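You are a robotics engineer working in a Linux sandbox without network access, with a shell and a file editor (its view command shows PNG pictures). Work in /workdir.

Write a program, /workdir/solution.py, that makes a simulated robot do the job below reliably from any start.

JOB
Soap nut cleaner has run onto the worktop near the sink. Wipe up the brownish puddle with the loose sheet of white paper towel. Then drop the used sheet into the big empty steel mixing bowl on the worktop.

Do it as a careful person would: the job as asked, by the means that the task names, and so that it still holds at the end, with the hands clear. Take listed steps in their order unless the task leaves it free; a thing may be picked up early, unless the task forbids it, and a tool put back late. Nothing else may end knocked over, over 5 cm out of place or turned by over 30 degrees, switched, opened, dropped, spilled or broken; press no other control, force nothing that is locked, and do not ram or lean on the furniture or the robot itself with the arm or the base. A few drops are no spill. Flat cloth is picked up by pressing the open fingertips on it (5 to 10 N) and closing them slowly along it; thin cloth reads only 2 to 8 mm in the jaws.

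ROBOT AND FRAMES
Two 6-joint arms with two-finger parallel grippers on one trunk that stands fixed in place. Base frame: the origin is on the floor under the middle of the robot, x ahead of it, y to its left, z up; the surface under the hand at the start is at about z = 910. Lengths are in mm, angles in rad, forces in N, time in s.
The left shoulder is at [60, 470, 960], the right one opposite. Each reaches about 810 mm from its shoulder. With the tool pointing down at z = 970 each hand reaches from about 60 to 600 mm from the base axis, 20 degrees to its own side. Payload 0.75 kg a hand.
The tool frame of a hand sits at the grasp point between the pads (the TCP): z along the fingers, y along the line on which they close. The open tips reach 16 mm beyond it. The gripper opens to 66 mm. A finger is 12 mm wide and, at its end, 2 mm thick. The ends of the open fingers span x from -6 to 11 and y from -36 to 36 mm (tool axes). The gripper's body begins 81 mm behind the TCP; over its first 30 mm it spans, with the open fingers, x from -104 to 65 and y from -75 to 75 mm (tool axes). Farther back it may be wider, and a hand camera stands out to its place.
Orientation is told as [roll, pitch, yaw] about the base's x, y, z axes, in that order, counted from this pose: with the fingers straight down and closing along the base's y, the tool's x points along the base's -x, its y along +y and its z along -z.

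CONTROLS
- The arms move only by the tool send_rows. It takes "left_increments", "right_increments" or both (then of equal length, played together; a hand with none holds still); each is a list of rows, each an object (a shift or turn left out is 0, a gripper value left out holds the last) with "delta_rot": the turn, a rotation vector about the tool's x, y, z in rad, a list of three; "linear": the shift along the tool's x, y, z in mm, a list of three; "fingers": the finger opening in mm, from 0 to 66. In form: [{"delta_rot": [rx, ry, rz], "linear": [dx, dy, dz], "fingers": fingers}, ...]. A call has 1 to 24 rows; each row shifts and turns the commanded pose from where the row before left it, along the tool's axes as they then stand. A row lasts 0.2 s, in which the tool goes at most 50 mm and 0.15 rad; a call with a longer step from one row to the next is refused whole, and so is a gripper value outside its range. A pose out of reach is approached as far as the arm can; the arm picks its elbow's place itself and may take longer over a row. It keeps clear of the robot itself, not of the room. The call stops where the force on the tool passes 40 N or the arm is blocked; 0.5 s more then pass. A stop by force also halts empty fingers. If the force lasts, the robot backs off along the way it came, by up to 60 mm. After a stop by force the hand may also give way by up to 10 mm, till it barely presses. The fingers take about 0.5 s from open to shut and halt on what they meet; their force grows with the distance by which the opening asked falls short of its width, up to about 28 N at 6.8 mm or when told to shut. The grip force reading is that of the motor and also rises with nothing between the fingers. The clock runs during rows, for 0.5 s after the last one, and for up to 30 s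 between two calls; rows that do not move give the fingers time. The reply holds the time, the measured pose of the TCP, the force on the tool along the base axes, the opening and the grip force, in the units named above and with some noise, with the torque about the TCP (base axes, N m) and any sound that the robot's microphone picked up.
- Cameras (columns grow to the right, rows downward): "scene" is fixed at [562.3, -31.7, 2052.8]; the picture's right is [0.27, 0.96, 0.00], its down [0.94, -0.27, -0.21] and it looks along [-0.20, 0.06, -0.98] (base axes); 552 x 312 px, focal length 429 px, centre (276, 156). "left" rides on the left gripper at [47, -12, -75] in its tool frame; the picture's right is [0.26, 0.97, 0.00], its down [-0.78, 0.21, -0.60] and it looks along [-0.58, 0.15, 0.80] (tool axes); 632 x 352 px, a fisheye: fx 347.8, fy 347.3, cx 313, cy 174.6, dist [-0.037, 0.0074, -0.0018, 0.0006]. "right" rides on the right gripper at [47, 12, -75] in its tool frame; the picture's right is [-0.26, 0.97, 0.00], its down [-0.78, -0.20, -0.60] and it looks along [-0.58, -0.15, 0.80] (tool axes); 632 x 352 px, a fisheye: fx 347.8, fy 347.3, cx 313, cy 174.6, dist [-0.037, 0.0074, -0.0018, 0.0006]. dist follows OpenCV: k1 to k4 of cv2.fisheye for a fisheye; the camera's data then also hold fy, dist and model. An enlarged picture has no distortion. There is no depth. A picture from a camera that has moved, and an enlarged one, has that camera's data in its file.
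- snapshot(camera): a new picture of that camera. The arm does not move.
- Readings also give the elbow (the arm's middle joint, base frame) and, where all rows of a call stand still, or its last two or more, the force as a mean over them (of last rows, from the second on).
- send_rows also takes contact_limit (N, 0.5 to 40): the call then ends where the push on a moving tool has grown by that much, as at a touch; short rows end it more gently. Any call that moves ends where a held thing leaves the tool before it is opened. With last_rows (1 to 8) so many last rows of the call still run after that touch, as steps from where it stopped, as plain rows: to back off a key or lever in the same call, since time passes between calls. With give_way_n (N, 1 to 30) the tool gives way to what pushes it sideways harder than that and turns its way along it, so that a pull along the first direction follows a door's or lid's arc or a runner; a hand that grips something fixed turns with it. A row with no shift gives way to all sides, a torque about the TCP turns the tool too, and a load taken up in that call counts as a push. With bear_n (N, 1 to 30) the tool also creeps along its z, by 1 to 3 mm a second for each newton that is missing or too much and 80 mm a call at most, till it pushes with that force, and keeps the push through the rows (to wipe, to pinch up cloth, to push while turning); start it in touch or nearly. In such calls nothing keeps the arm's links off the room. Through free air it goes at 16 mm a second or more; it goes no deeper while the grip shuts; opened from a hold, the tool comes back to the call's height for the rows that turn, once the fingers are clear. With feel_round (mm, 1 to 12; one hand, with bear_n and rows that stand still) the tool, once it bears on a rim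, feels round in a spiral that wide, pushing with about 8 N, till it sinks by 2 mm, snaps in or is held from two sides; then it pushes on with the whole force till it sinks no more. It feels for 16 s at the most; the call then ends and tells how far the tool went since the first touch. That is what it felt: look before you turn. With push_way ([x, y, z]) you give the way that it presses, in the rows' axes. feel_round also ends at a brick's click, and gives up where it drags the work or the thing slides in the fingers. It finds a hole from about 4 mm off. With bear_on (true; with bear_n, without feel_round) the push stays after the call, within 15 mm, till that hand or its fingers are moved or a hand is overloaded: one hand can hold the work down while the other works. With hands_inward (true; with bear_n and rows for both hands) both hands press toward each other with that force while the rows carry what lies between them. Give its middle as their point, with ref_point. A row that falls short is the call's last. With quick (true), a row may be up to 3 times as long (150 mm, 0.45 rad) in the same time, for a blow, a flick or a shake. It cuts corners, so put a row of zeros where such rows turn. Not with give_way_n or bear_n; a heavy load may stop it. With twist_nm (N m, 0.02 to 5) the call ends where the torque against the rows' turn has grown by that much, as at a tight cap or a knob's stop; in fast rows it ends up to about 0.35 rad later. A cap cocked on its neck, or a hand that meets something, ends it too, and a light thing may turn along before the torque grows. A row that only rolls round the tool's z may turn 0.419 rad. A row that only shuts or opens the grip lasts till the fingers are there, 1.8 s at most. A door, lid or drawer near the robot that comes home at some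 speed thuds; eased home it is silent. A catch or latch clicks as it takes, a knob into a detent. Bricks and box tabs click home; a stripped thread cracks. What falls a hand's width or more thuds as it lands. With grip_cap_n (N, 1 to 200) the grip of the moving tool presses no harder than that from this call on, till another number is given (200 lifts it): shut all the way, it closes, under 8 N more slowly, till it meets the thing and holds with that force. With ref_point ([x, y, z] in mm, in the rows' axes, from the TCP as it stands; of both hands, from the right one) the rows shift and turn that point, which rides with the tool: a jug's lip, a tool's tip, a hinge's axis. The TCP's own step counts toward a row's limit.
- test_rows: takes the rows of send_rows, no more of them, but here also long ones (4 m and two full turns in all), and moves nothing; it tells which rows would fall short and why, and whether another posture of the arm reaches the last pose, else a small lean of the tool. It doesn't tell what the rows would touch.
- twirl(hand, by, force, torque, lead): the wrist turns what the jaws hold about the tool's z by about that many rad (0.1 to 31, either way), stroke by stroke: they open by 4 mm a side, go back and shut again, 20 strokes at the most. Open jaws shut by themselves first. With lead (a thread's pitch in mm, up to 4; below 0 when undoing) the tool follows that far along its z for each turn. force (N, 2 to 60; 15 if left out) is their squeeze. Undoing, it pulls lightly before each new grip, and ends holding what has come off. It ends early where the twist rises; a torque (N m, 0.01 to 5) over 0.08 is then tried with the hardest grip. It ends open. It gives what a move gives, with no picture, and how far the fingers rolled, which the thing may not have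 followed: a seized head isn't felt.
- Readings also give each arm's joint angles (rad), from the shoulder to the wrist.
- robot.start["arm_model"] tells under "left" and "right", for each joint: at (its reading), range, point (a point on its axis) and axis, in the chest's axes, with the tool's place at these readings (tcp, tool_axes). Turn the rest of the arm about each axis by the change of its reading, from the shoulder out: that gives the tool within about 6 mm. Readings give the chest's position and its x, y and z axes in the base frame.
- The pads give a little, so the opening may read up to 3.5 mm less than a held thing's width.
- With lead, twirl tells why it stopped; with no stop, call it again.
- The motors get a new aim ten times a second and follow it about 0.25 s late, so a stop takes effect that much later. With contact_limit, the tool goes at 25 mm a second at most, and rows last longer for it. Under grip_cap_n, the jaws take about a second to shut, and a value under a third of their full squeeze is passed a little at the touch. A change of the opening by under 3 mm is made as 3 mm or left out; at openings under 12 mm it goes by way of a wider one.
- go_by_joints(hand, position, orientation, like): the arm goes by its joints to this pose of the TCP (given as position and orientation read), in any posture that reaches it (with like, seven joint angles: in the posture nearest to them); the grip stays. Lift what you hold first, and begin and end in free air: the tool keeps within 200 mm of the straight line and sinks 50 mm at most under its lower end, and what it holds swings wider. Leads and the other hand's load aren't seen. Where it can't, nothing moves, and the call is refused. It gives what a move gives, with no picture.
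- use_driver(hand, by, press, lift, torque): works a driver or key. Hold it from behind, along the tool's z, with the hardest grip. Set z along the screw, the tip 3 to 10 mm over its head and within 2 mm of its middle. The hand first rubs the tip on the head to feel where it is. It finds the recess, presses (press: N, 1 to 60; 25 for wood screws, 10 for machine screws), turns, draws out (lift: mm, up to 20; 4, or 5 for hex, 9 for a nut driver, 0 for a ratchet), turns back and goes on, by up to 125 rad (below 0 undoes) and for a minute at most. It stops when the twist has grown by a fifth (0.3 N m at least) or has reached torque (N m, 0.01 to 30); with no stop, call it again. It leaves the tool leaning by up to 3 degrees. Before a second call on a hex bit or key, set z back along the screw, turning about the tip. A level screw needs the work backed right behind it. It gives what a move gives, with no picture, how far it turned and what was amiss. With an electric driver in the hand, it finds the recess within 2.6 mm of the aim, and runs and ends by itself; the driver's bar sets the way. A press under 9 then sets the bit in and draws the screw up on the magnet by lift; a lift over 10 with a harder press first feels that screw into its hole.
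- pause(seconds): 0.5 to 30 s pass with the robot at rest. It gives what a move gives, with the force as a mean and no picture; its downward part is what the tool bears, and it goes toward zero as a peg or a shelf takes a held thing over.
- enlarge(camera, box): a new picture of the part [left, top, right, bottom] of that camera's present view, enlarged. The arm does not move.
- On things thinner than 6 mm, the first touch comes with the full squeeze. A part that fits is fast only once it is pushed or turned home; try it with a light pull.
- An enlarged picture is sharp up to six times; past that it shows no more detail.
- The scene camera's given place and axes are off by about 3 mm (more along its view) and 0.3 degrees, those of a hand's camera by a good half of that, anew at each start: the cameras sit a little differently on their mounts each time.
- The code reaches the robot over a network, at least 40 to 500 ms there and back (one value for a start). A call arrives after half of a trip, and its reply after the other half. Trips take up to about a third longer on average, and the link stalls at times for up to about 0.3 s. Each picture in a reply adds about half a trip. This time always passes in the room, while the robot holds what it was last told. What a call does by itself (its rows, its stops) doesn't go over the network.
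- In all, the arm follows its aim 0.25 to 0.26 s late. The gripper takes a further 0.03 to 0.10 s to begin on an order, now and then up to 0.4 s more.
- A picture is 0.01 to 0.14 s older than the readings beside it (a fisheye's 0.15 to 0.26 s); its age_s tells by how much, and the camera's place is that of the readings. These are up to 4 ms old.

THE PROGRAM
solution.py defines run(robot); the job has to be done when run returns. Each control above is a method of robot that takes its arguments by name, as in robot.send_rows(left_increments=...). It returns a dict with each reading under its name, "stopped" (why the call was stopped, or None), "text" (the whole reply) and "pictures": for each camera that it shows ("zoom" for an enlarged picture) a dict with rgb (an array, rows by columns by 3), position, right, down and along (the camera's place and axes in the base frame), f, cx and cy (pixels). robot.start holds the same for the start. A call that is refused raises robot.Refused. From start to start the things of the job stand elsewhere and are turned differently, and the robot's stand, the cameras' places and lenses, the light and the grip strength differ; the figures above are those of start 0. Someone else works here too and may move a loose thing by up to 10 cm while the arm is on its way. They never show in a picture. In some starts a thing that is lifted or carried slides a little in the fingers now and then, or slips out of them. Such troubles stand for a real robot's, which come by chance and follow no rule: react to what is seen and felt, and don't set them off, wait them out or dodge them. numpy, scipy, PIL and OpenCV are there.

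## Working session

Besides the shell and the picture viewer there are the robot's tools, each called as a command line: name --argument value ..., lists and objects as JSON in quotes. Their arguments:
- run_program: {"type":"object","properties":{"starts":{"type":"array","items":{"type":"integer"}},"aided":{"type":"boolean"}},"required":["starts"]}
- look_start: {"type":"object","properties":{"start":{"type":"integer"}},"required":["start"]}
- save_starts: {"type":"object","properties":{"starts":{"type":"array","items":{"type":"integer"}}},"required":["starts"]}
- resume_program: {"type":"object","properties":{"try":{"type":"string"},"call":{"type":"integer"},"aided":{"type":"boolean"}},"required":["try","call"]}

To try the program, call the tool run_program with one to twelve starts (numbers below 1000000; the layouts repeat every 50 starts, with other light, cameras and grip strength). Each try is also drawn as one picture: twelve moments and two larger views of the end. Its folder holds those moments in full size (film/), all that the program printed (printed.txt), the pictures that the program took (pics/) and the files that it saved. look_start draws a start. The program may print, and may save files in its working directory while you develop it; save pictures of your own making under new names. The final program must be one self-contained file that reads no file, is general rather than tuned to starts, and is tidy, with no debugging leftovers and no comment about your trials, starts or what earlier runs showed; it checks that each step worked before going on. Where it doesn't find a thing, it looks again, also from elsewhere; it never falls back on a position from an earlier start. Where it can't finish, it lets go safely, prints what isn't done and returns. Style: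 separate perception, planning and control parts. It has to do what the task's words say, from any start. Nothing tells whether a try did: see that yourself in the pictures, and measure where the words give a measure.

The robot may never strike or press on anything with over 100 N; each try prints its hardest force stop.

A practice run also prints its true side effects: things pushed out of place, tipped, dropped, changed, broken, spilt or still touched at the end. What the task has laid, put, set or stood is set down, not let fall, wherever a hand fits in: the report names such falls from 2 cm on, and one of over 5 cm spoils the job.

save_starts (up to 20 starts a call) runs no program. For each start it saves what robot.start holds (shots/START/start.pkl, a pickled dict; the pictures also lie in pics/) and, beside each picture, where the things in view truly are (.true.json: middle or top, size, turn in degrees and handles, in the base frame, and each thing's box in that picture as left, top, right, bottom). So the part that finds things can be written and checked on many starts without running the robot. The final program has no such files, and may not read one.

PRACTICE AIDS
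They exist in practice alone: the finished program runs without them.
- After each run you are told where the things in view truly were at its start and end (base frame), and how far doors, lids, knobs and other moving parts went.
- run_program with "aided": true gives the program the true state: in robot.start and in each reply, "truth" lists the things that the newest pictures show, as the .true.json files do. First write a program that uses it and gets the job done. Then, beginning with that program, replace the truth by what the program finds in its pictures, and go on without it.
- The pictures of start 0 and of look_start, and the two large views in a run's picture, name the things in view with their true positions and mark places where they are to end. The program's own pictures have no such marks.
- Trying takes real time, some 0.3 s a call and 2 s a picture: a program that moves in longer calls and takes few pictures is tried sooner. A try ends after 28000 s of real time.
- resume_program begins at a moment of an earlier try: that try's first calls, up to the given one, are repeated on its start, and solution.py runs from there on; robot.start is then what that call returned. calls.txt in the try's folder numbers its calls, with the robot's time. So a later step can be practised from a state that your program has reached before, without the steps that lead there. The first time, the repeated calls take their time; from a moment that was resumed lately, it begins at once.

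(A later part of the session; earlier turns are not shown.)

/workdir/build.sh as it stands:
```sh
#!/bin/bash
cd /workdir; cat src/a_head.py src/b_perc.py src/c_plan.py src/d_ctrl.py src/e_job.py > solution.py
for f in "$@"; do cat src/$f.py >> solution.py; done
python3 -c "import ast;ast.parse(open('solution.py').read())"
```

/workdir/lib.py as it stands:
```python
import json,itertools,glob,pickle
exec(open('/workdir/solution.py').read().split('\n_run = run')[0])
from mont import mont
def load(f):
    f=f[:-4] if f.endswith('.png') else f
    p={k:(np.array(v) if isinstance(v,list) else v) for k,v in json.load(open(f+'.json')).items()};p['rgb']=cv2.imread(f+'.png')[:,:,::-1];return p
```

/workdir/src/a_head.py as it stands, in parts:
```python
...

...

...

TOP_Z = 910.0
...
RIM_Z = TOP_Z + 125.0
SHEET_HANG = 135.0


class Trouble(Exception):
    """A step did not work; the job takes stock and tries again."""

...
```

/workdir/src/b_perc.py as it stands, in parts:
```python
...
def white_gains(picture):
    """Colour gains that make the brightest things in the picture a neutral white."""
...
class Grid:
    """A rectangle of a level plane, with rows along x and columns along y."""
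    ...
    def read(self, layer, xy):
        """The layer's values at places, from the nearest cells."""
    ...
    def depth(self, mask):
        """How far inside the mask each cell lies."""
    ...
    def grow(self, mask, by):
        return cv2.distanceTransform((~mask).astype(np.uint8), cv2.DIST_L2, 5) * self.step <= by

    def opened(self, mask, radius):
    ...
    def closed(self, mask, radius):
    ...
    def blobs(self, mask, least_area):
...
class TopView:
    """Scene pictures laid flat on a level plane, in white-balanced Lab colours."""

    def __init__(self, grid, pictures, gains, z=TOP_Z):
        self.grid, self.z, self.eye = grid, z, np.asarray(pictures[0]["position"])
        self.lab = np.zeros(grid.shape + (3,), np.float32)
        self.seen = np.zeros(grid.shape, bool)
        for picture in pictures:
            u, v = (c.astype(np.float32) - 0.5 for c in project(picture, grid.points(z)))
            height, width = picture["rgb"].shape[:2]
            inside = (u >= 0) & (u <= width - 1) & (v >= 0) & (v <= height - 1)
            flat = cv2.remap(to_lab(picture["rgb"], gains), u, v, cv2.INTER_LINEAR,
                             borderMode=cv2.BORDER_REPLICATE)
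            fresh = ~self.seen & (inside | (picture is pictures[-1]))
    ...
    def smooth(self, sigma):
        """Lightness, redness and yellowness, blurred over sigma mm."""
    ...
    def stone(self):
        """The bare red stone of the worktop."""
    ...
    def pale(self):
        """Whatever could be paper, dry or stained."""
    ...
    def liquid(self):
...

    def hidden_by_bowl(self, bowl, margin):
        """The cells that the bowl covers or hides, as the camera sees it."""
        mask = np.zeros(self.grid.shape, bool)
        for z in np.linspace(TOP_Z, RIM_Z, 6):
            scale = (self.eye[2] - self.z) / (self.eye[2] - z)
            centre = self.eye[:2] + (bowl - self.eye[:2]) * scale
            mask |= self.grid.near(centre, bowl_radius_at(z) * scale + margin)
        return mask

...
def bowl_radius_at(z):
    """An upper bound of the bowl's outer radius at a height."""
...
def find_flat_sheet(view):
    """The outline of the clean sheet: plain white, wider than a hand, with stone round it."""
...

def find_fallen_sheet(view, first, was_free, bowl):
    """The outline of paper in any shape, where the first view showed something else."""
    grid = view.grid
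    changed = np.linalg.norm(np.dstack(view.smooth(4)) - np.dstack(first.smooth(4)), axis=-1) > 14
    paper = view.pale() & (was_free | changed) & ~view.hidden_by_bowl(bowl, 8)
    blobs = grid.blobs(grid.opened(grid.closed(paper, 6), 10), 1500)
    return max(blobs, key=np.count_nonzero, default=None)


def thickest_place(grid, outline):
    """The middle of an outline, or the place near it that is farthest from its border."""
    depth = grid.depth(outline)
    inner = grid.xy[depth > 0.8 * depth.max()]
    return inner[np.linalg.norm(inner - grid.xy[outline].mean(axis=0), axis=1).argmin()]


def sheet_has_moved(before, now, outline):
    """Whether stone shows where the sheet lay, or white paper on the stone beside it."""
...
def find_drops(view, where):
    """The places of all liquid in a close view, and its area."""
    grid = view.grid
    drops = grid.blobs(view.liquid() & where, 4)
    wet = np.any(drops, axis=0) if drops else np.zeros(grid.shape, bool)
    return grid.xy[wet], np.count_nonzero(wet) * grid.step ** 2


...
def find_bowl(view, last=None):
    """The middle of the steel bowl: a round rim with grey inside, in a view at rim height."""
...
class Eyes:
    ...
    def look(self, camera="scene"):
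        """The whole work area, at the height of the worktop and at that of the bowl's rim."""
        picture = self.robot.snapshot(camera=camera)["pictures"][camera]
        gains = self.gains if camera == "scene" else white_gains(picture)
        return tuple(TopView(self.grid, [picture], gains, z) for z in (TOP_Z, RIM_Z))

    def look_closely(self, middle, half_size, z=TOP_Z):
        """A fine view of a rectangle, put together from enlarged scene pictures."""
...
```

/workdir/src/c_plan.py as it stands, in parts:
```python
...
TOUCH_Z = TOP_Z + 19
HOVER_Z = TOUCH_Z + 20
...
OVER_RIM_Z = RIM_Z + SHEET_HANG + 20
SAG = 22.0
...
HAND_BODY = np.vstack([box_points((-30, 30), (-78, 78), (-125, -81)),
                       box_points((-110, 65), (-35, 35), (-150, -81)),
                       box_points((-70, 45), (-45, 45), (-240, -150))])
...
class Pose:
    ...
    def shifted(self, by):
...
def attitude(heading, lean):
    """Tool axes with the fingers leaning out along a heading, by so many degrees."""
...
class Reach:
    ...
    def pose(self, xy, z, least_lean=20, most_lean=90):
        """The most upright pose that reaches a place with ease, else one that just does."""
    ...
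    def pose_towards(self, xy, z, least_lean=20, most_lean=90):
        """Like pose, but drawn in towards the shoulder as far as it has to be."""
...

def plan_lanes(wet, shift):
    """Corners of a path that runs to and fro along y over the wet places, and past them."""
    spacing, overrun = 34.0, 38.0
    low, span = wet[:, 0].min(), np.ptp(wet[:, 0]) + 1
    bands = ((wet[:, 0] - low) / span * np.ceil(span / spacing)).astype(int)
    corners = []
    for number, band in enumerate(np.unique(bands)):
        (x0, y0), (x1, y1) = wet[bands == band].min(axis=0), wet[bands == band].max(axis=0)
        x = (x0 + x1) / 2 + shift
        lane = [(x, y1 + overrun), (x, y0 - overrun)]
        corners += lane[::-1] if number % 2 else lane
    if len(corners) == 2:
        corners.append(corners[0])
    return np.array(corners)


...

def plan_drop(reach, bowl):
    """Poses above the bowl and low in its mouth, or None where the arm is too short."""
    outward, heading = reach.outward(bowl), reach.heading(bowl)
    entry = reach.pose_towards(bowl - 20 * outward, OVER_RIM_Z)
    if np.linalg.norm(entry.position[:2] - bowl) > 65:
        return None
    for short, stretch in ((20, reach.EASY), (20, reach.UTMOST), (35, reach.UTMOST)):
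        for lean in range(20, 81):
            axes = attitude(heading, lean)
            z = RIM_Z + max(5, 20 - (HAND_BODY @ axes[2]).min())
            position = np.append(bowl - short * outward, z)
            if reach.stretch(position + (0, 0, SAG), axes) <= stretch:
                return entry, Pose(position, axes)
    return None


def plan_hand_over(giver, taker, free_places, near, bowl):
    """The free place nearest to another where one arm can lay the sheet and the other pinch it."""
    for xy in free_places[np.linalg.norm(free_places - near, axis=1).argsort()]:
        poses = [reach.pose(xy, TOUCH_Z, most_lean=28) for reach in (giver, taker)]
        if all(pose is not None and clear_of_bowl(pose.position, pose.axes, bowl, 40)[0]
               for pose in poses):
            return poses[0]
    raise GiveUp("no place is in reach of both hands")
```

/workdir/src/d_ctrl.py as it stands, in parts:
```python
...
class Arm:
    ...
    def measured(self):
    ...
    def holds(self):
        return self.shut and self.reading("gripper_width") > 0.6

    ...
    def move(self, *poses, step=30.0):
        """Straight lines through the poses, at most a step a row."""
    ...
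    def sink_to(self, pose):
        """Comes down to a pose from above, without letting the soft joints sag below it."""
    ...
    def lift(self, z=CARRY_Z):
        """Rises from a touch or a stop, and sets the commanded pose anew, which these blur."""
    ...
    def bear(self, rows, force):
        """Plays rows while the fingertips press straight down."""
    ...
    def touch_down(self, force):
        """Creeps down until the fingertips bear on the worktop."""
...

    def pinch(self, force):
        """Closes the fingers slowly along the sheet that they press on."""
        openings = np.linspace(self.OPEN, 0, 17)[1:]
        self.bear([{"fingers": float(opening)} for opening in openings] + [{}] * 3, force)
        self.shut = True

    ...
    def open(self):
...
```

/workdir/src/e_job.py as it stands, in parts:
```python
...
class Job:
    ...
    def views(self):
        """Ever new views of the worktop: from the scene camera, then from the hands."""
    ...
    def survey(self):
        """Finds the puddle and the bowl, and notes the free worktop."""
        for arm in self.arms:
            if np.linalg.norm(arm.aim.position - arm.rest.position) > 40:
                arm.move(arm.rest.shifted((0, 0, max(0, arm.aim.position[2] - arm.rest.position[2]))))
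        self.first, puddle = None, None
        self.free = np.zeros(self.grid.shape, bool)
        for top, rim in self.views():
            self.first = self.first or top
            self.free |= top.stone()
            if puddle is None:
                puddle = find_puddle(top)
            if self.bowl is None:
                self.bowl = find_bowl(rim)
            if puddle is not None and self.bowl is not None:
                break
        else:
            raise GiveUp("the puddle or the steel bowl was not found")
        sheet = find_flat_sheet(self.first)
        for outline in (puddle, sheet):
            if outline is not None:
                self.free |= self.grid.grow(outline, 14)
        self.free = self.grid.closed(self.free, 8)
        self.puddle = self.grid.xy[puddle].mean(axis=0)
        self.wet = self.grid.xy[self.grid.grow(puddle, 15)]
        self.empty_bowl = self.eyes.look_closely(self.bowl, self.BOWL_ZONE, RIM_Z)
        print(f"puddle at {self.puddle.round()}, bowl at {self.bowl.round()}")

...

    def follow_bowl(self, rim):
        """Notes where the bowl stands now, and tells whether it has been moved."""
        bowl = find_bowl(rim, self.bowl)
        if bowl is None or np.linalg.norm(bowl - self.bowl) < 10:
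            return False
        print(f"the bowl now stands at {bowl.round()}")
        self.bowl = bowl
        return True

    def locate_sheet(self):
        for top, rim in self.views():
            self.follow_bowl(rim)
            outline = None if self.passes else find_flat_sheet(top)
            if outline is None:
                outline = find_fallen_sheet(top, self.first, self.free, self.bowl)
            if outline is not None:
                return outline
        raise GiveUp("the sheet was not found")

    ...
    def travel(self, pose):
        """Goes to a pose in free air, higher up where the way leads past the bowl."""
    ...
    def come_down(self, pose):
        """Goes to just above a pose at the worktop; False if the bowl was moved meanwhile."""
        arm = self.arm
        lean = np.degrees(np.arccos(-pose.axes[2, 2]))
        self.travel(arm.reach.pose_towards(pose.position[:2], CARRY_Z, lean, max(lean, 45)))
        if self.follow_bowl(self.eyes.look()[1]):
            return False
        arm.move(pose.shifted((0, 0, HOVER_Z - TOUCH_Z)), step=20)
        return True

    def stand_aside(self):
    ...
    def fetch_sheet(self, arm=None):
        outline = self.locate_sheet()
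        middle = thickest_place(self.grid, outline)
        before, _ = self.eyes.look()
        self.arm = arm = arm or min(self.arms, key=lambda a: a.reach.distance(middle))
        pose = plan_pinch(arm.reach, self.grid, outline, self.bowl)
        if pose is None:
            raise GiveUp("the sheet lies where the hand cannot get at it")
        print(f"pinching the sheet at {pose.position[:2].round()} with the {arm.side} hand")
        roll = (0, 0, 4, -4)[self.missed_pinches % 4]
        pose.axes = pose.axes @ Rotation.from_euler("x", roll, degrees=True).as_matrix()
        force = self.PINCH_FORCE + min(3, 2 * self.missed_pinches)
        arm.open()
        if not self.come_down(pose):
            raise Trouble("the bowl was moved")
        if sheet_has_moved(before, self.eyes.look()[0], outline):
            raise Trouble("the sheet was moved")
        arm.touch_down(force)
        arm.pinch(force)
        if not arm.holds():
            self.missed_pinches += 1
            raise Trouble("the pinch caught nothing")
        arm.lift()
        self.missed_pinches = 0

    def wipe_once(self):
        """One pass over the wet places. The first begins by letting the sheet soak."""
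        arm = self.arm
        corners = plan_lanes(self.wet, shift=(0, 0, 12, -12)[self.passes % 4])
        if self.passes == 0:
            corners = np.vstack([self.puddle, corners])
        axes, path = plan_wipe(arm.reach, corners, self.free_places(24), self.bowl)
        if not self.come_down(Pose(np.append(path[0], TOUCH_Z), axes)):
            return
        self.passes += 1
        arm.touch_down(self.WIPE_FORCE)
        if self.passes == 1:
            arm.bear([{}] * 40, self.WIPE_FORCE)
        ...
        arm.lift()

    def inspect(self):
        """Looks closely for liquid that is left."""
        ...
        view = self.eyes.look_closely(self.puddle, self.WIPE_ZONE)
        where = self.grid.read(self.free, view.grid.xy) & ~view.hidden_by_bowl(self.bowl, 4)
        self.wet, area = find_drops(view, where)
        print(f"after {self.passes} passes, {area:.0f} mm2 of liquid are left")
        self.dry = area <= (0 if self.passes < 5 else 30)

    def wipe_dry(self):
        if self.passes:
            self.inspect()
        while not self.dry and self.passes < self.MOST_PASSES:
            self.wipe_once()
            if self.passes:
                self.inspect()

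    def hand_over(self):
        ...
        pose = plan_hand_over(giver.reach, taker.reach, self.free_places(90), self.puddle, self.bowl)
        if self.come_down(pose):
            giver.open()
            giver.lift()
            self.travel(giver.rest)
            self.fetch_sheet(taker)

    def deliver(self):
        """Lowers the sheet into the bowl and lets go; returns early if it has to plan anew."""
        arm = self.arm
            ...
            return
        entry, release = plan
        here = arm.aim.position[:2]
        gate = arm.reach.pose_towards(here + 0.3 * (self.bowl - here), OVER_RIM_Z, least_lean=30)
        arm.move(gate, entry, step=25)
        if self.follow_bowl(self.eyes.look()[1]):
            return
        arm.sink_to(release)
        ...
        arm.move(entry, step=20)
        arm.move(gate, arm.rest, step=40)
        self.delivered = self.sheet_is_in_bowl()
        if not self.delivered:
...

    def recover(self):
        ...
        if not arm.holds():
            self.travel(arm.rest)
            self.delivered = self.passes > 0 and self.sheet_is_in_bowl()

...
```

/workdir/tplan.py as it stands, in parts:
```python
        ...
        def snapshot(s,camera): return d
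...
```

View /workdir/view/a.png

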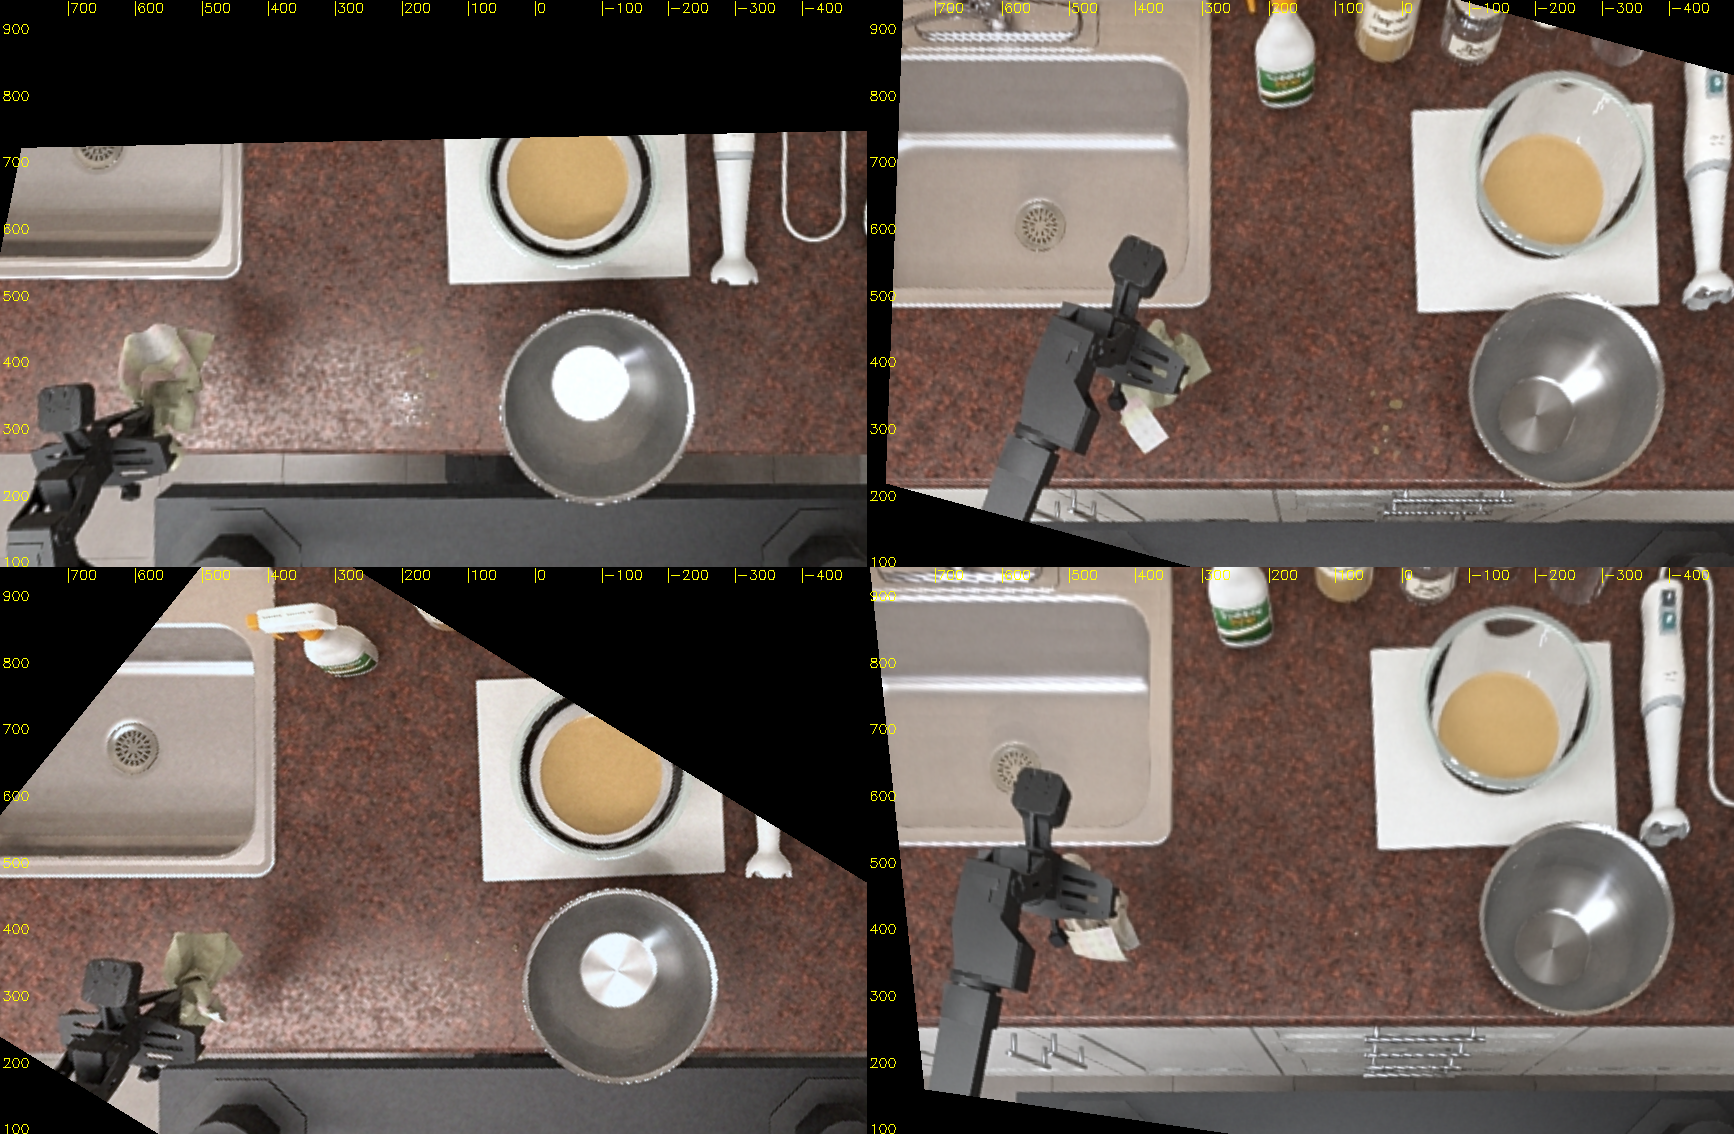

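```bash
cd /workdir && python3 - <<'E'
import re
def sub(f,a,b):
    s=open(f).read(); assert s.count(a)==1,(f,a,s.count(a)); open(f,'w').write(s.replace(a,b))
P,C,D,J='src/b_perc.py','src/c_plan.py','src/d_ctrl.py','src/e_job.py'
sub(P,"cv2.DIST_L2, 5) * self.step <= by","cv2.DIST_L2, 5) <= by / self.step")
sub(P,'''    """The places of all liquid in a close view, and its area."""
    grid = view.grid
    drops = grid.blobs(view.liquid() & where, 4)
''','''    """The places and area of all that is yellower than the stone in a close view."""
    grid = view.grid
    _, red, yellow = view.smooth(1.0)
    where = where & view.seen
    drops = grid.blobs(where & (yellow - red > np.median((yellow - red)[where]) + 6.5), 5)
''')
sub(D,'''    def pinch(self, force):
''','''    def roll_by(self, angle, force):
        """Rolls the hand on its fingertips, and tells how high it then stands."""
        turn = np.array([np.radians(angle), 0.0, 0.0])
        count = int(abs(angle) / 1.5) + 1
        self.bear([{"delta_rot": (turn / count).tolist()}] * count + [{}] * 4, force)
        self.aim = Pose(self.aim.position, self.aim.axes @ Rotation.from_rotvec(turn).as_matrix())
        return self.measured().position[2]

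    def level(self, force):
        """Brings both open fingertips to bear: at that roll, the hand stands lowest."""
        step, farthest = 3.5, 3
        heights, at = {0: self.measured().position[2]}, 0
        while True:
            lowest = min(heights, key=heights.get)
            untried = [n for n in (lowest + 1, lowest - 1) if n not in heights]
            if not untried or abs(lowest) == farthest:
                break
            heights[untried[0]] = self.roll_by((untried[0] - at) * step, force)
            at = untried[0]
        if not untried:
            lowest += bottom_of_vee(*(heights[lowest + n] for n in (-1, 0, 1)))
        self.roll_by((lowest - at) * step, force)

    def pinch(self, force):
''')
sub(C,'''def plan_lanes(wet, shift):''','''def bottom_of_vee(before, least, after):
    """Where a V through three evenly spaced values has its tip, in steps from the middle one."""
    return (before - after) / (2 * max(before - least, after - least, 1e-6))


def plan_lanes(wet, shift):''')
sub(J,'''        roll = (0, 0, 4, -4)[self.missed_pinches % 4]
        pose.axes = pose.axes @ Rotation.from_euler("x", roll, degrees=True).as_matrix()
''','')
sub(J,'''        if not self.come_down(pose):
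            raise Trouble("the bowl was moved")
''','''        self.come_down(pose)
''')
sub(J,'''        arm.touch_down(force)
        arm.pinch(force)
''','''        arm.touch_down(force)
        arm.level(force)
        arm.pinch(force)
''')
sub(J,'''        """Goes to just above a pose at the worktop; False if the bowl was moved meanwhile."""
''','''        """Goes to just above a pose at the worktop."""
''')
sub(J,'''        if self.follow_bowl(self.eyes.look()[1]):
            return False
        arm.move(pose.shifted((0, 0, HOVER_Z - TOUCH_Z)), step=20)
        return True
''','''        self.check_bowl()
        arm.move(pose.shifted((0, 0, HOVER_Z - TOUCH_Z)), step=20)
''')
sub(J,'''    def locate_sheet(self):''','''    def check_bowl(self):
        if self.follow_bowl(self.eyes.look()[1]):
            raise Trouble("the bowl was moved")

    def locate_sheet(self):''')
sub(J,'''        if not self.come_down(Pose(np.append(path[0], TOUCH_Z), axes)):
            return
''','''        self.come_down(Pose(np.append(path[0], TOUCH_Z), axes))
''')
sub(J,'''        where = self.grid.read(self.free, view.grid.xy) & ~view.hidden_by_bowl(self.bowl, 4)
        self.wet, area = find_drops(view, where)
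''','''        on_worktop = self.grid.read(self.grid.depth(self.free) > 5, view.grid.xy)
        self.wet, area = find_drops(view, on_worktop & ~view.hidden_by_bowl(self.bowl, 8))
''')
sub(J,"self.dry = area <= (0 if self.passes < 5 else 30)","self.dry = area <= (0 if self.passes < 4 else 80)")
sub(J,'''        if self.passes:
            self.inspect()
        while not self.dry and self.passes < self.MOST_PASSES:
            self.wipe_once()
            if self.passes:
                self.inspect()
''','''        if self.passes and not self.dry:
            self.inspect()
        while not self.dry and self.passes < self.MOST_PASSES:
            self.wipe_once()
            self.inspect()
''')
sub(J,'''        if self.come_down(pose):
            giver.open()
            giver.lift()
            self.travel(giver.rest)
            self.fetch_sheet(taker)
''','''        self.come_down(pose)
        giver.open()
        giver.lift()
        self.travel(giver.rest)
        self.fetch_sheet(taker)
''')
sub(J,'''        """Lowers the sheet into the bowl and lets go; returns early if it has to plan anew."""''','''        """Lowers the sheet into the bowl and lets go."""''')
sub(J,'''        if self.follow_bowl(self.eyes.look()[1]):
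            return
        arm.sink_to(release)
''','''        self.check_bowl()
        arm.sink_to(release)
        self.check_bowl()
''')
E
cat > src/z_dev.py <<'E'


_run = run
class _Spy:
    def __init__(s, r): s._r = r; s.n = 0; s.log = open('dev_log.txt', 'w')
    def __getattr__(s, k):
        v = getattr(s._r, k)
        if k in ('start', 'Refused') or not callable(v): return v
        def call(**kw):
            s.n += 1
            rep = v(**kw)
            if k in ('send_rows', 'go_by_joints', 'pause'):
                side = 'right' if 'right_increments' in kw or kw.get('hand') == 'right' else 'left'
                g = lambda n: rep[side + '_' + n]
                rows = kw.get(side + '_increments', [])
                s.log.write(f"  #{s.n} {k[:4]} {side[0]} n={len(rows)} b={kw.get('bear_n','')} t={rep['time']} p={g('position')} F={g('wrist_force')} w={g('gripper_width')} g={g('grip_force')} {rep['stopped'] or ''}\n")
                s.log.flush()
            return rep
        return call
_print = print
def print(*a):
    _print(*a); DEV_SPY[0].log.write(' '.join(map(str, a)) + '\n'); DEV_SPY[0].log.flush()
def run(robot):
    spy = _Spy(robot); DEV_SPY.append(spy)
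    _run(spy)
    job = DEV_JOB[0]; arm = job.arms[0]
    xy = job.puddle + (-60, 110)
    arm.move(arm.reach.pose_towards(xy, 1150, 0, 10)); robot.snapshot(camera='left')
    arm.move(arm.rest)
    job.eyes.look_closely(job.puddle, job.WIPE_ZONE)
DEV_JOB = []; DEV_SPY = []
_init = Job.__init__
def _i(self, robot): _init(self, robot); DEV_JOB.append(self)
Job.__init__ = _i
E
./build.sh && python3 tplan.py 2>&1 | tail -25
python3 - <<'E'
from lib import *
# how well is the bowl seen with the hand over it?
import re
for r,fs in (('007_start2',['105_scene']),('007_start1',None),('007_start7',None),('007_start12',None),('006_start0',None)):
    G=Grid((100,-650),(900,700),2.0);al=sorted(glob.glob(f'runs/{r}/pics/*_scene.png'));g=white_gains(load(al[0]))
    b=find_bowl(TopView(G,[load(al[0])],g,RIM_Z))
    print(r,b,[(f[-13:-10],find_bowl(TopView(G,[load(f)],g,RIM_Z),b)) for f in al[-3:]])
E
```

```text
   7 pinch [3. 2.] 28 0.936 wipe 34 73 [-1. 66.] drop 725 [(20, 1190, 82), (20, 1081, 66)] tiles 2 4 0.8s
puddle at [332.  46.], bowl at [ 326. -172.]
   8 pinch [-7.  0.] 20 0.930 wipe 34 78 [ 0. 52.] drop 695 [(20, 1190, 71), (20, 1058, 53)] tiles 2 2 0.8s
puddle at [394. 146.], bowl at [ 378. -186.]
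   9 pinch [3. 2.] 23 0.938 wipe 22 91 [0. 0.] drop 729 [(20, 1190, 84), (20, 1085, 68)] tiles 2 2 0.8s
puddle at [347.  48.], bowl at [ 330. -166.]
   10 pinch [9. 2.] 22 0.939 wipe 34 76 [ 0. 59.] drop 691 [(20, 1190, 70), (20, 1056, 52)] tiles 2 2 0.9s
puddle at [339.  52.], bowl at [ 318. -166.]
   11 pinch [-1.  6.] 20 0.934 wipe 34 79 [-3. 54.] drop 686 [(20, 1190, 69), (20, 1053, 50)] tiles 2 4 0.9s
puddle at [341.  95.], bowl at [ 348. -126.]
   12 pinch [-1.  4.] 20 0.901 wipe 34 83 [-5. 42.] drop 662 [(20, 1190, 62), (20, 1040, 42)] tiles 2 4 0.8s
puddle at [343.  98.], bowl at [ 340. -160.]
   13 pinch [5. 2.] 20 0.911 wipe 34 88 [ 0. 24.] drop 689 [(20, 1190, 69), (20, 1055, 51)] tiles 2 2 0.8s
puddle at [345.  98.], bowl at [ 340. -188.]
   14 pinch [7. 0.] 20 0.915 wipe 34 92 [0. 0.] drop 715 [(20, 1190, 78), (20, 1074, 62)] tiles 2 2 0.8s
puddle at [341.  94.], bowl at [ 340. -156.]
   15 pinch [-3.  2.] 20 0.900 wipe 34 85 [-2. 26.] drop 686 [(20, 1190, 68), (20, 1053, 50)] tiles 2 4 0.8s
puddle at [338.  97.], bowl at [ 328. -168.]
   16 pinch [1. 0.] 20 0.907 wipe 34 93 [-3. 16.] drop 692 [(20, 1190, 70), (20, 1056, 52)] tiles 2 2 0.9s
puddle at [398.  48.], bowl at [ 382. -180.]
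   17 pinch [9. 2.] 32 0.955 wipe 34 76 [ 0. 57.] drop 725 [(20, 1190, 82), (20, 1081, 66)] tiles 2 2 0.7s
puddle at [393.  47.], bowl at [ 392. -174.]
   18 pinch [1. 0.] 32 0.944 wipe 34 78 [-1. 43.] drop 725 [(20, 1190, 82), (20, 1081, 66)] tiles 2 4 0.9s
puddle at [390. 153.], bowl at [ 372. -174.]
   19 pinch [-1.  6.] 22 0.936 wipe 22 91 [0. 0.] drop 716 [(20, 1190, 78), (20, 1074, 62)] tiles 2 4 0.8s
007_start2 [378. -86.] [('101', array([378., -86.])), ('105', array([372., -86.])), ('113', array([374., -86.]))]
007_start1 [ 376. -230.] [('040', array([ 376., -230.])), ('046', array([ 374., -228.])), ('054', array([ 378., -230.]))]
007_start7 [ 326. -204.] [('059', array([ 326., -204.])), ('066', array([ 328., -200.])), ('075', array([ 326., -204.]))]
007_start12 [ 348. -126.] [('072', array([ 348., -128.])), ('078', array([ 348., -126.])), ('085', array([ 342., -124.]))]Traceback (most recent call last):
  File "<stdin>", line 5, in <module>
IndexError: list index out of range
```

```bash
cd /workdir && python3 - <<'E'
def sub(f,a,b):
    s=open(f).read(); assert s.count(a)==1,(f,a,s.count(a)); open(f,'w').write(s.replace(a,b))
H,P,C,D,J='src/a_head.py','src/b_perc.py','src/c_plan.py','src/d_ctrl.py','src/e_job.py'
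sub(H,"SHEET_HANG = 135.0\n","SHEET_HANG = 135.0\nLONGEST_HANG = 260.0\n")
sub(P,'''    """Scene pictures laid flat on a level plane, in white-balanced Lab colours."""

    def __init__(self, grid, pictures, gains, z=TOP_Z):
        self.grid, self.z, self.eye = grid, z, np.asarray(pictures[0]["position"])
''','''    """Pictures from one place laid flat on a level plane, in white-balanced Lab colours.

    The slack is how far a place in the view may be off; a hand's camera has much more of it.
    """

    def __init__(self, grid, pictures, gains, z=TOP_Z, slack=4.0):
        self.grid, self.z, self.slack = grid, z, slack
        self.eye = np.asarray(pictures[0]["position"])
''')
sub(P,'''    def hidden_by_bowl(self, bowl, margin):''','''    def hidden_by_bowl(self, bowl):''')
sub(P,"bowl_radius_at(z) * scale + margin)","bowl_radius_at(z) * scale + self.slack + 5)")
s=open(P).read(); a=s.index("def find_fallen_sheet"); b=s.index("def thickest_place")
open(P,'w').write(s[:a]+'''def find_fallen_sheet(view, free, bowl):
    """The outline of paper in any shape on worktop that is known to be free of other things."""
    grid = view.grid
    paper = view.pale() & (grid.depth(free) > view.slack) & ~view.hidden_by_bowl(bowl)
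    blobs = grid.blobs(grid.opened(grid.closed(paper, 6), 10), 1500)
    return max(blobs, key=np.count_nonzero, default=None)


'''+s[b:])
sub(P,'''        gains = self.gains if camera == "scene" else white_gains(picture)
        return tuple(TopView(self.grid, [picture], gains, z) for z in (TOP_Z, RIM_Z))
''','''        gains, slack = (self.gains, 4.0) if camera == "scene" else (white_gains(picture), 45.0)
        return tuple(TopView(self.grid, [picture], gains, z, slack) for z in (TOP_Z, RIM_Z))
''')
s=open(C).read(); a=s.index("def plan_drop"); b=s.index("def plan_hand_over")
open(C,'w').write(s[:a]+'''def plan_drop(reach, bowl):
    """Poses high over the bowl, above its rim and in its mouth; None if the arm is too short."""
    outward, heading = reach.outward(bowl), reach.heading(bowl)
    entry = reach.pose_towards(bowl - 20 * outward, OVER_RIM_Z)
    if np.linalg.norm(entry.position[:2] - bowl) > 65:
        return None
    highs = (reach.pose_towards(bowl - 20 * outward, z)
             for z in np.arange(RIM_Z + LONGEST_HANG, OVER_RIM_Z, -15))
    high = next((pose for pose in highs if np.linalg.norm(pose.position[:2] - bowl) < 80), entry)
    for short, stretch in ((20, reach.EASY), (20, reach.UTMOST), (35, reach.UTMOST)):
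        for lean in range(20, 81):
            axes = attitude(heading, lean)
            z = RIM_Z + max(5, 20 - (HAND_BODY @ axes[2]).min())
            position = np.append(bowl - short * outward, z)
            if reach.stretch(position + (0, 0, SAG), axes) <= stretch:
                return high, entry, Pose(position, axes)
    return None


'''+s[b:])
sub(D,'"gripper_width") > 0.6','"gripper_width") > 0.4')
sub(J,'''        self.first, puddle = None, None
        self.free = np.zeros(self.grid.shape, bool)
        for top, rim in self.views():
            self.first = self.first or top
            self.free |= top.stone()
''','''        first, puddle = None, None
        for top, rim in self.views():
            first = first or top
''')
sub(J,'''        sheet = find_flat_sheet(self.first)
        for outline in (puddle, sheet):
''','''        self.free = first.stone()
        for outline in (puddle, find_flat_sheet(first)):
''')
sub(J,'''    def follow_bowl(self, rim):
        """Notes where the bowl stands now, and tells whether it has been moved."""
        bowl = find_bowl(rim, self.bowl)
        if bowl is None or np.linalg.norm(bowl - self.bowl) < 10:
            return False
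        print(f"the bowl now stands at {bowl.round()}")
        self.bowl = bowl
        return True

    def check_bowl(self):
        if self.follow_bowl(self.eyes.look()[1]):
''','''    def follow_bowl(self, top, rim):
        """Notes where the bowl stands now, and tells whether it has been moved."""
        bowl = find_bowl(rim, self.bowl)
        if bowl is None or np.linalg.norm(bowl - self.bowl) < rim.slack + 10:
            return False
        print(f"the bowl now stands at {bowl.round()}")
        bared = top.stone() & self.grid.grow(top.hidden_by_bowl(self.bowl), 20)
        self.free = self.grid.closed(self.free | bared, 8)
        self.bowl = bowl
        return True

    def check_bowl(self):
        if self.follow_bowl(*self.eyes.look()):
''')
s=open(J).read()
s=s.replace("self.follow_bowl(rim)","self.follow_bowl(top, rim)").replace("self.follow_bowl(self.eyes.look()[1])","self.follow_bowl(*self.eyes.look())")
s=s.replace("find_fallen_sheet(top, self.first, self.free, self.bowl)","find_fallen_sheet(top, self.free, self.bowl)").replace("view.hidden_by_bowl(self.bowl, 8)","view.hidden_by_bowl(self.bowl)")
open(J,'w').write(s)
sub(J,'''        if sheet_has_moved(before, self.eyes.look()[0], outline):
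            raise Trouble("the sheet was moved")
        arm.touch_down(force)
''','''        arm.touch_down(force)
        if sheet_has_moved(before, self.eyes.look()[0], outline):
            raise Trouble("the sheet was moved")
''')
sub(J,'''        entry, release = plan
        here = arm.aim.position[:2]
        gate = arm.reach.pose_towards(here + 0.3 * (self.bowl - here), OVER_RIM_Z, least_lean=30)
        arm.move(gate, entry, step=25)
        self.check_bowl()
''','''        high, entry, release = plan
        here = arm.aim.position[:2]
        gate = arm.reach.pose_towards(here + 0.3 * (self.bowl - here), high.position[2], 30)
        arm.move(gate, high, step=25)
        self.check_bowl()
        arm.move(entry, step=15)
''')
sub(J,'''        arm.move(gate, arm.rest, step=40)
''','''        self.travel(arm.rest)
''')
E
./build.sh; cat tplan.py
```

```text
import pickle,time,json
exec(open('solution.py').read())
for s in range(20):
    d=pickle.load(open(f'shots/{s}/start.pkl','rb'));p=d['pictures']['scene']
    t={o['name']:o for o in json.load(open(f'shots/{s}/pics/000_scene.true.json'))['things']}
    class Rb:
        start=d
        def snapshot(s,camera): return d
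        def enlarge(s,camera,box): Rb.n+=1;return {'pictures':{'zoom':p}}
        def send_rows(s,**k): return d
    Rb.n=0
    j=Job(Rb());t0=time.time();j.survey();a=j.arms[0]
    o=j.locate_sheet();pp=plan_pinch(a.reach,j.grid,o,j.bowl);ln=lambda ax:round(np.degrees(np.arccos(-ax[2,2])))
    c=np.vstack([j.puddle,plan_lanes(j.wet,0)]);ax,path=plan_wipe(a.reach,c,j.free_places(24),j.bowl)
    dr=plan_drop(a.reach,j.bowl);n=Rb.n;j.eyes.look_closely(j.puddle,j.WIPE_ZONE)
    print('  ',s,'pinch',(pp.position[:2]-t['paper towel']['centre'][:2]).round(),ln(pp.axes),'%.3f'%a.reach.stretch(pp.position,pp.axes),'wipe',ln(ax),len(path),(path.min(0)-c.min(0)).round(),'drop',round(a.reach.distance(j.bowl)),dr and [(round(np.linalg.norm(q.position[:2]-j.bowl)),round(q.position[2]),ln(q.axes)) for q in dr],'tiles',n,Rb.n-n,'%.1fs'%(time.time()-t0))
```

save_starts --starts '[50,51,52,53,54,55,56,57,58,59,60,61,62,63,64,65,66,67,68,69]'

```text
shots/50: start.pkl, pics/000_scene.true.json, pics/000_right.true.json, pics/000_left.true.json
shots/51: start.pkl, pics/000_scene.true.json, pics/000_right.true.json, pics/000_left.true.json
shots/52: start.pkl, pics/000_scene.true.json, pics/000_right.true.json, pics/000_left.true.json
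shots/53: start.pkl, pics/000_scene.true.json, pics/000_right.true.json, pics/000_left.true.json
shots/54: start.pkl, pics/000_scene.true.json, pics/000_right.true.json, pics/000_left.true.json
shots/55: start.pkl, pics/000_scene.true.json, pics/000_right.true.json, pics/000_left.true.json
shots/56: start.pkl, pics/000_scene.true.json, pics/000_right.true.json, pics/000_left.true.json
shots/57: start.pkl, pics/000_scene.true.json, pics/000_right.true.json, pics/000_left.true.json
shots/58: start.pkl, pics/000_scene.true.json, pics/000_right.true.json, pics/000_left.true.json
shots/59: start.pkl, pics/000_scene.true.json, pics/000_right.true.json, pics/000_left.true.json
shots/60: start.pkl, pics/000_scene.true.json, pics/000_right.true.json, pics/000_left.true.json
shots/61: start.pkl, pics/000_scene.true.json, pics/000_right.true.json, pics/000_left.true.json
shots/62: start.pkl, pics/000_scene.true.json, pics/000_right.true.json, pics/000_left.true.json
shots/63: start.pkl, pics/000_scene.true.json, pics/000_right.true.json, pics/000_left.true.json
shots/64: start.pkl, pics/000_scene.true.json, pics/000_right.true.json, pics/000_left.true.json
shots/65: start.pkl, pics/000_scene.true.json, pics/000_right.true.json, pics/000_left.true.json
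shots/66: start.pkl, pics/000_scene.true.json, pics/000_right.true.json, pics/000_left.true.json
shots/67: start.pkl, pics/000_scene.true.json, pics/000_right.true.json, pics/000_left.true.json
shots/68: start.pkl, pics/000_scene.true.json, pics/000_right.true.json, pics/000_left.true.json
shots/69: start.pkl, pics/000_scene.true.json, pics/000_right.true.json, pics/000_left.true.json
```

save_starts --starts '[100,101,102,103,104,105,106,107,108,109,110,111,112,113,114,115,116,117,118,119]'

```text
shots/100: start.pkl, pics/000_scene.true.json, pics/000_right.true.json, pics/000_left.true.json
shots/101: start.pkl, pics/000_scene.true.json, pics/000_right.true.json, pics/000_left.true.json
shots/102: start.pkl, pics/000_scene.true.json, pics/000_right.true.json, pics/000_left.true.json
shots/103: start.pkl, pics/000_scene.true.json, pics/000_right.true.json, pics/000_left.true.json
shots/104: start.pkl, pics/000_scene.true.json, pics/000_right.true.json, pics/000_left.true.json
shots/105: start.pkl, pics/000_scene.true.json, pics/000_right.true.json, pics/000_left.true.json
shots/106: start.pkl, pics/000_scene.true.json, pics/000_right.true.json, pics/000_left.true.json
shots/107: start.pkl, pics/000_scene.true.json, pics/000_right.true.json, pics/000_left.true.json
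shots/108: start.pkl, pics/000_scene.true.json, pics/000_right.true.json, pics/000_left.true.json
shots/109: start.pkl, pics/000_scene.true.json, pics/000_right.true.json, pics/000_left.true.json
shots/110: start.pkl, pics/000_scene.true.json, pics/000_right.true.json, pics/000_left.true.json
shots/111: start.pkl, pics/000_scene.true.json, pics/000_right.true.json, pics/000_left.true.json
shots/112: start.pkl, pics/000_scene.true.json, pics/000_right.true.json, pics/000_left.true.json
shots/113: start.pkl, pics/000_scene.true.json, pics/000_right.true.json, pics/000_left.true.json
shots/114: start.pkl, pics/000_scene.true.json, pics/000_right.true.json, pics/000_left.true.json
shots/115: start.pkl, pics/000_scene.true.json, pics/000_right.true.json, pics/000_left.true.json
shots/116: start.pkl, pics/000_scene.true.json, pics/000_right.true.json, pics/000_left.true.json
shots/117: start.pkl, pics/000_scene.true.json, pics/000_right.true.json, pics/000_left.true.json
shots/118: start.pkl, pics/000_scene.true.json, pics/000_right.true.json, pics/000_left.true.json
shots/119: start.pkl, pics/000_scene.true.json, pics/000_right.true.json, pics/000_left.true.json
```

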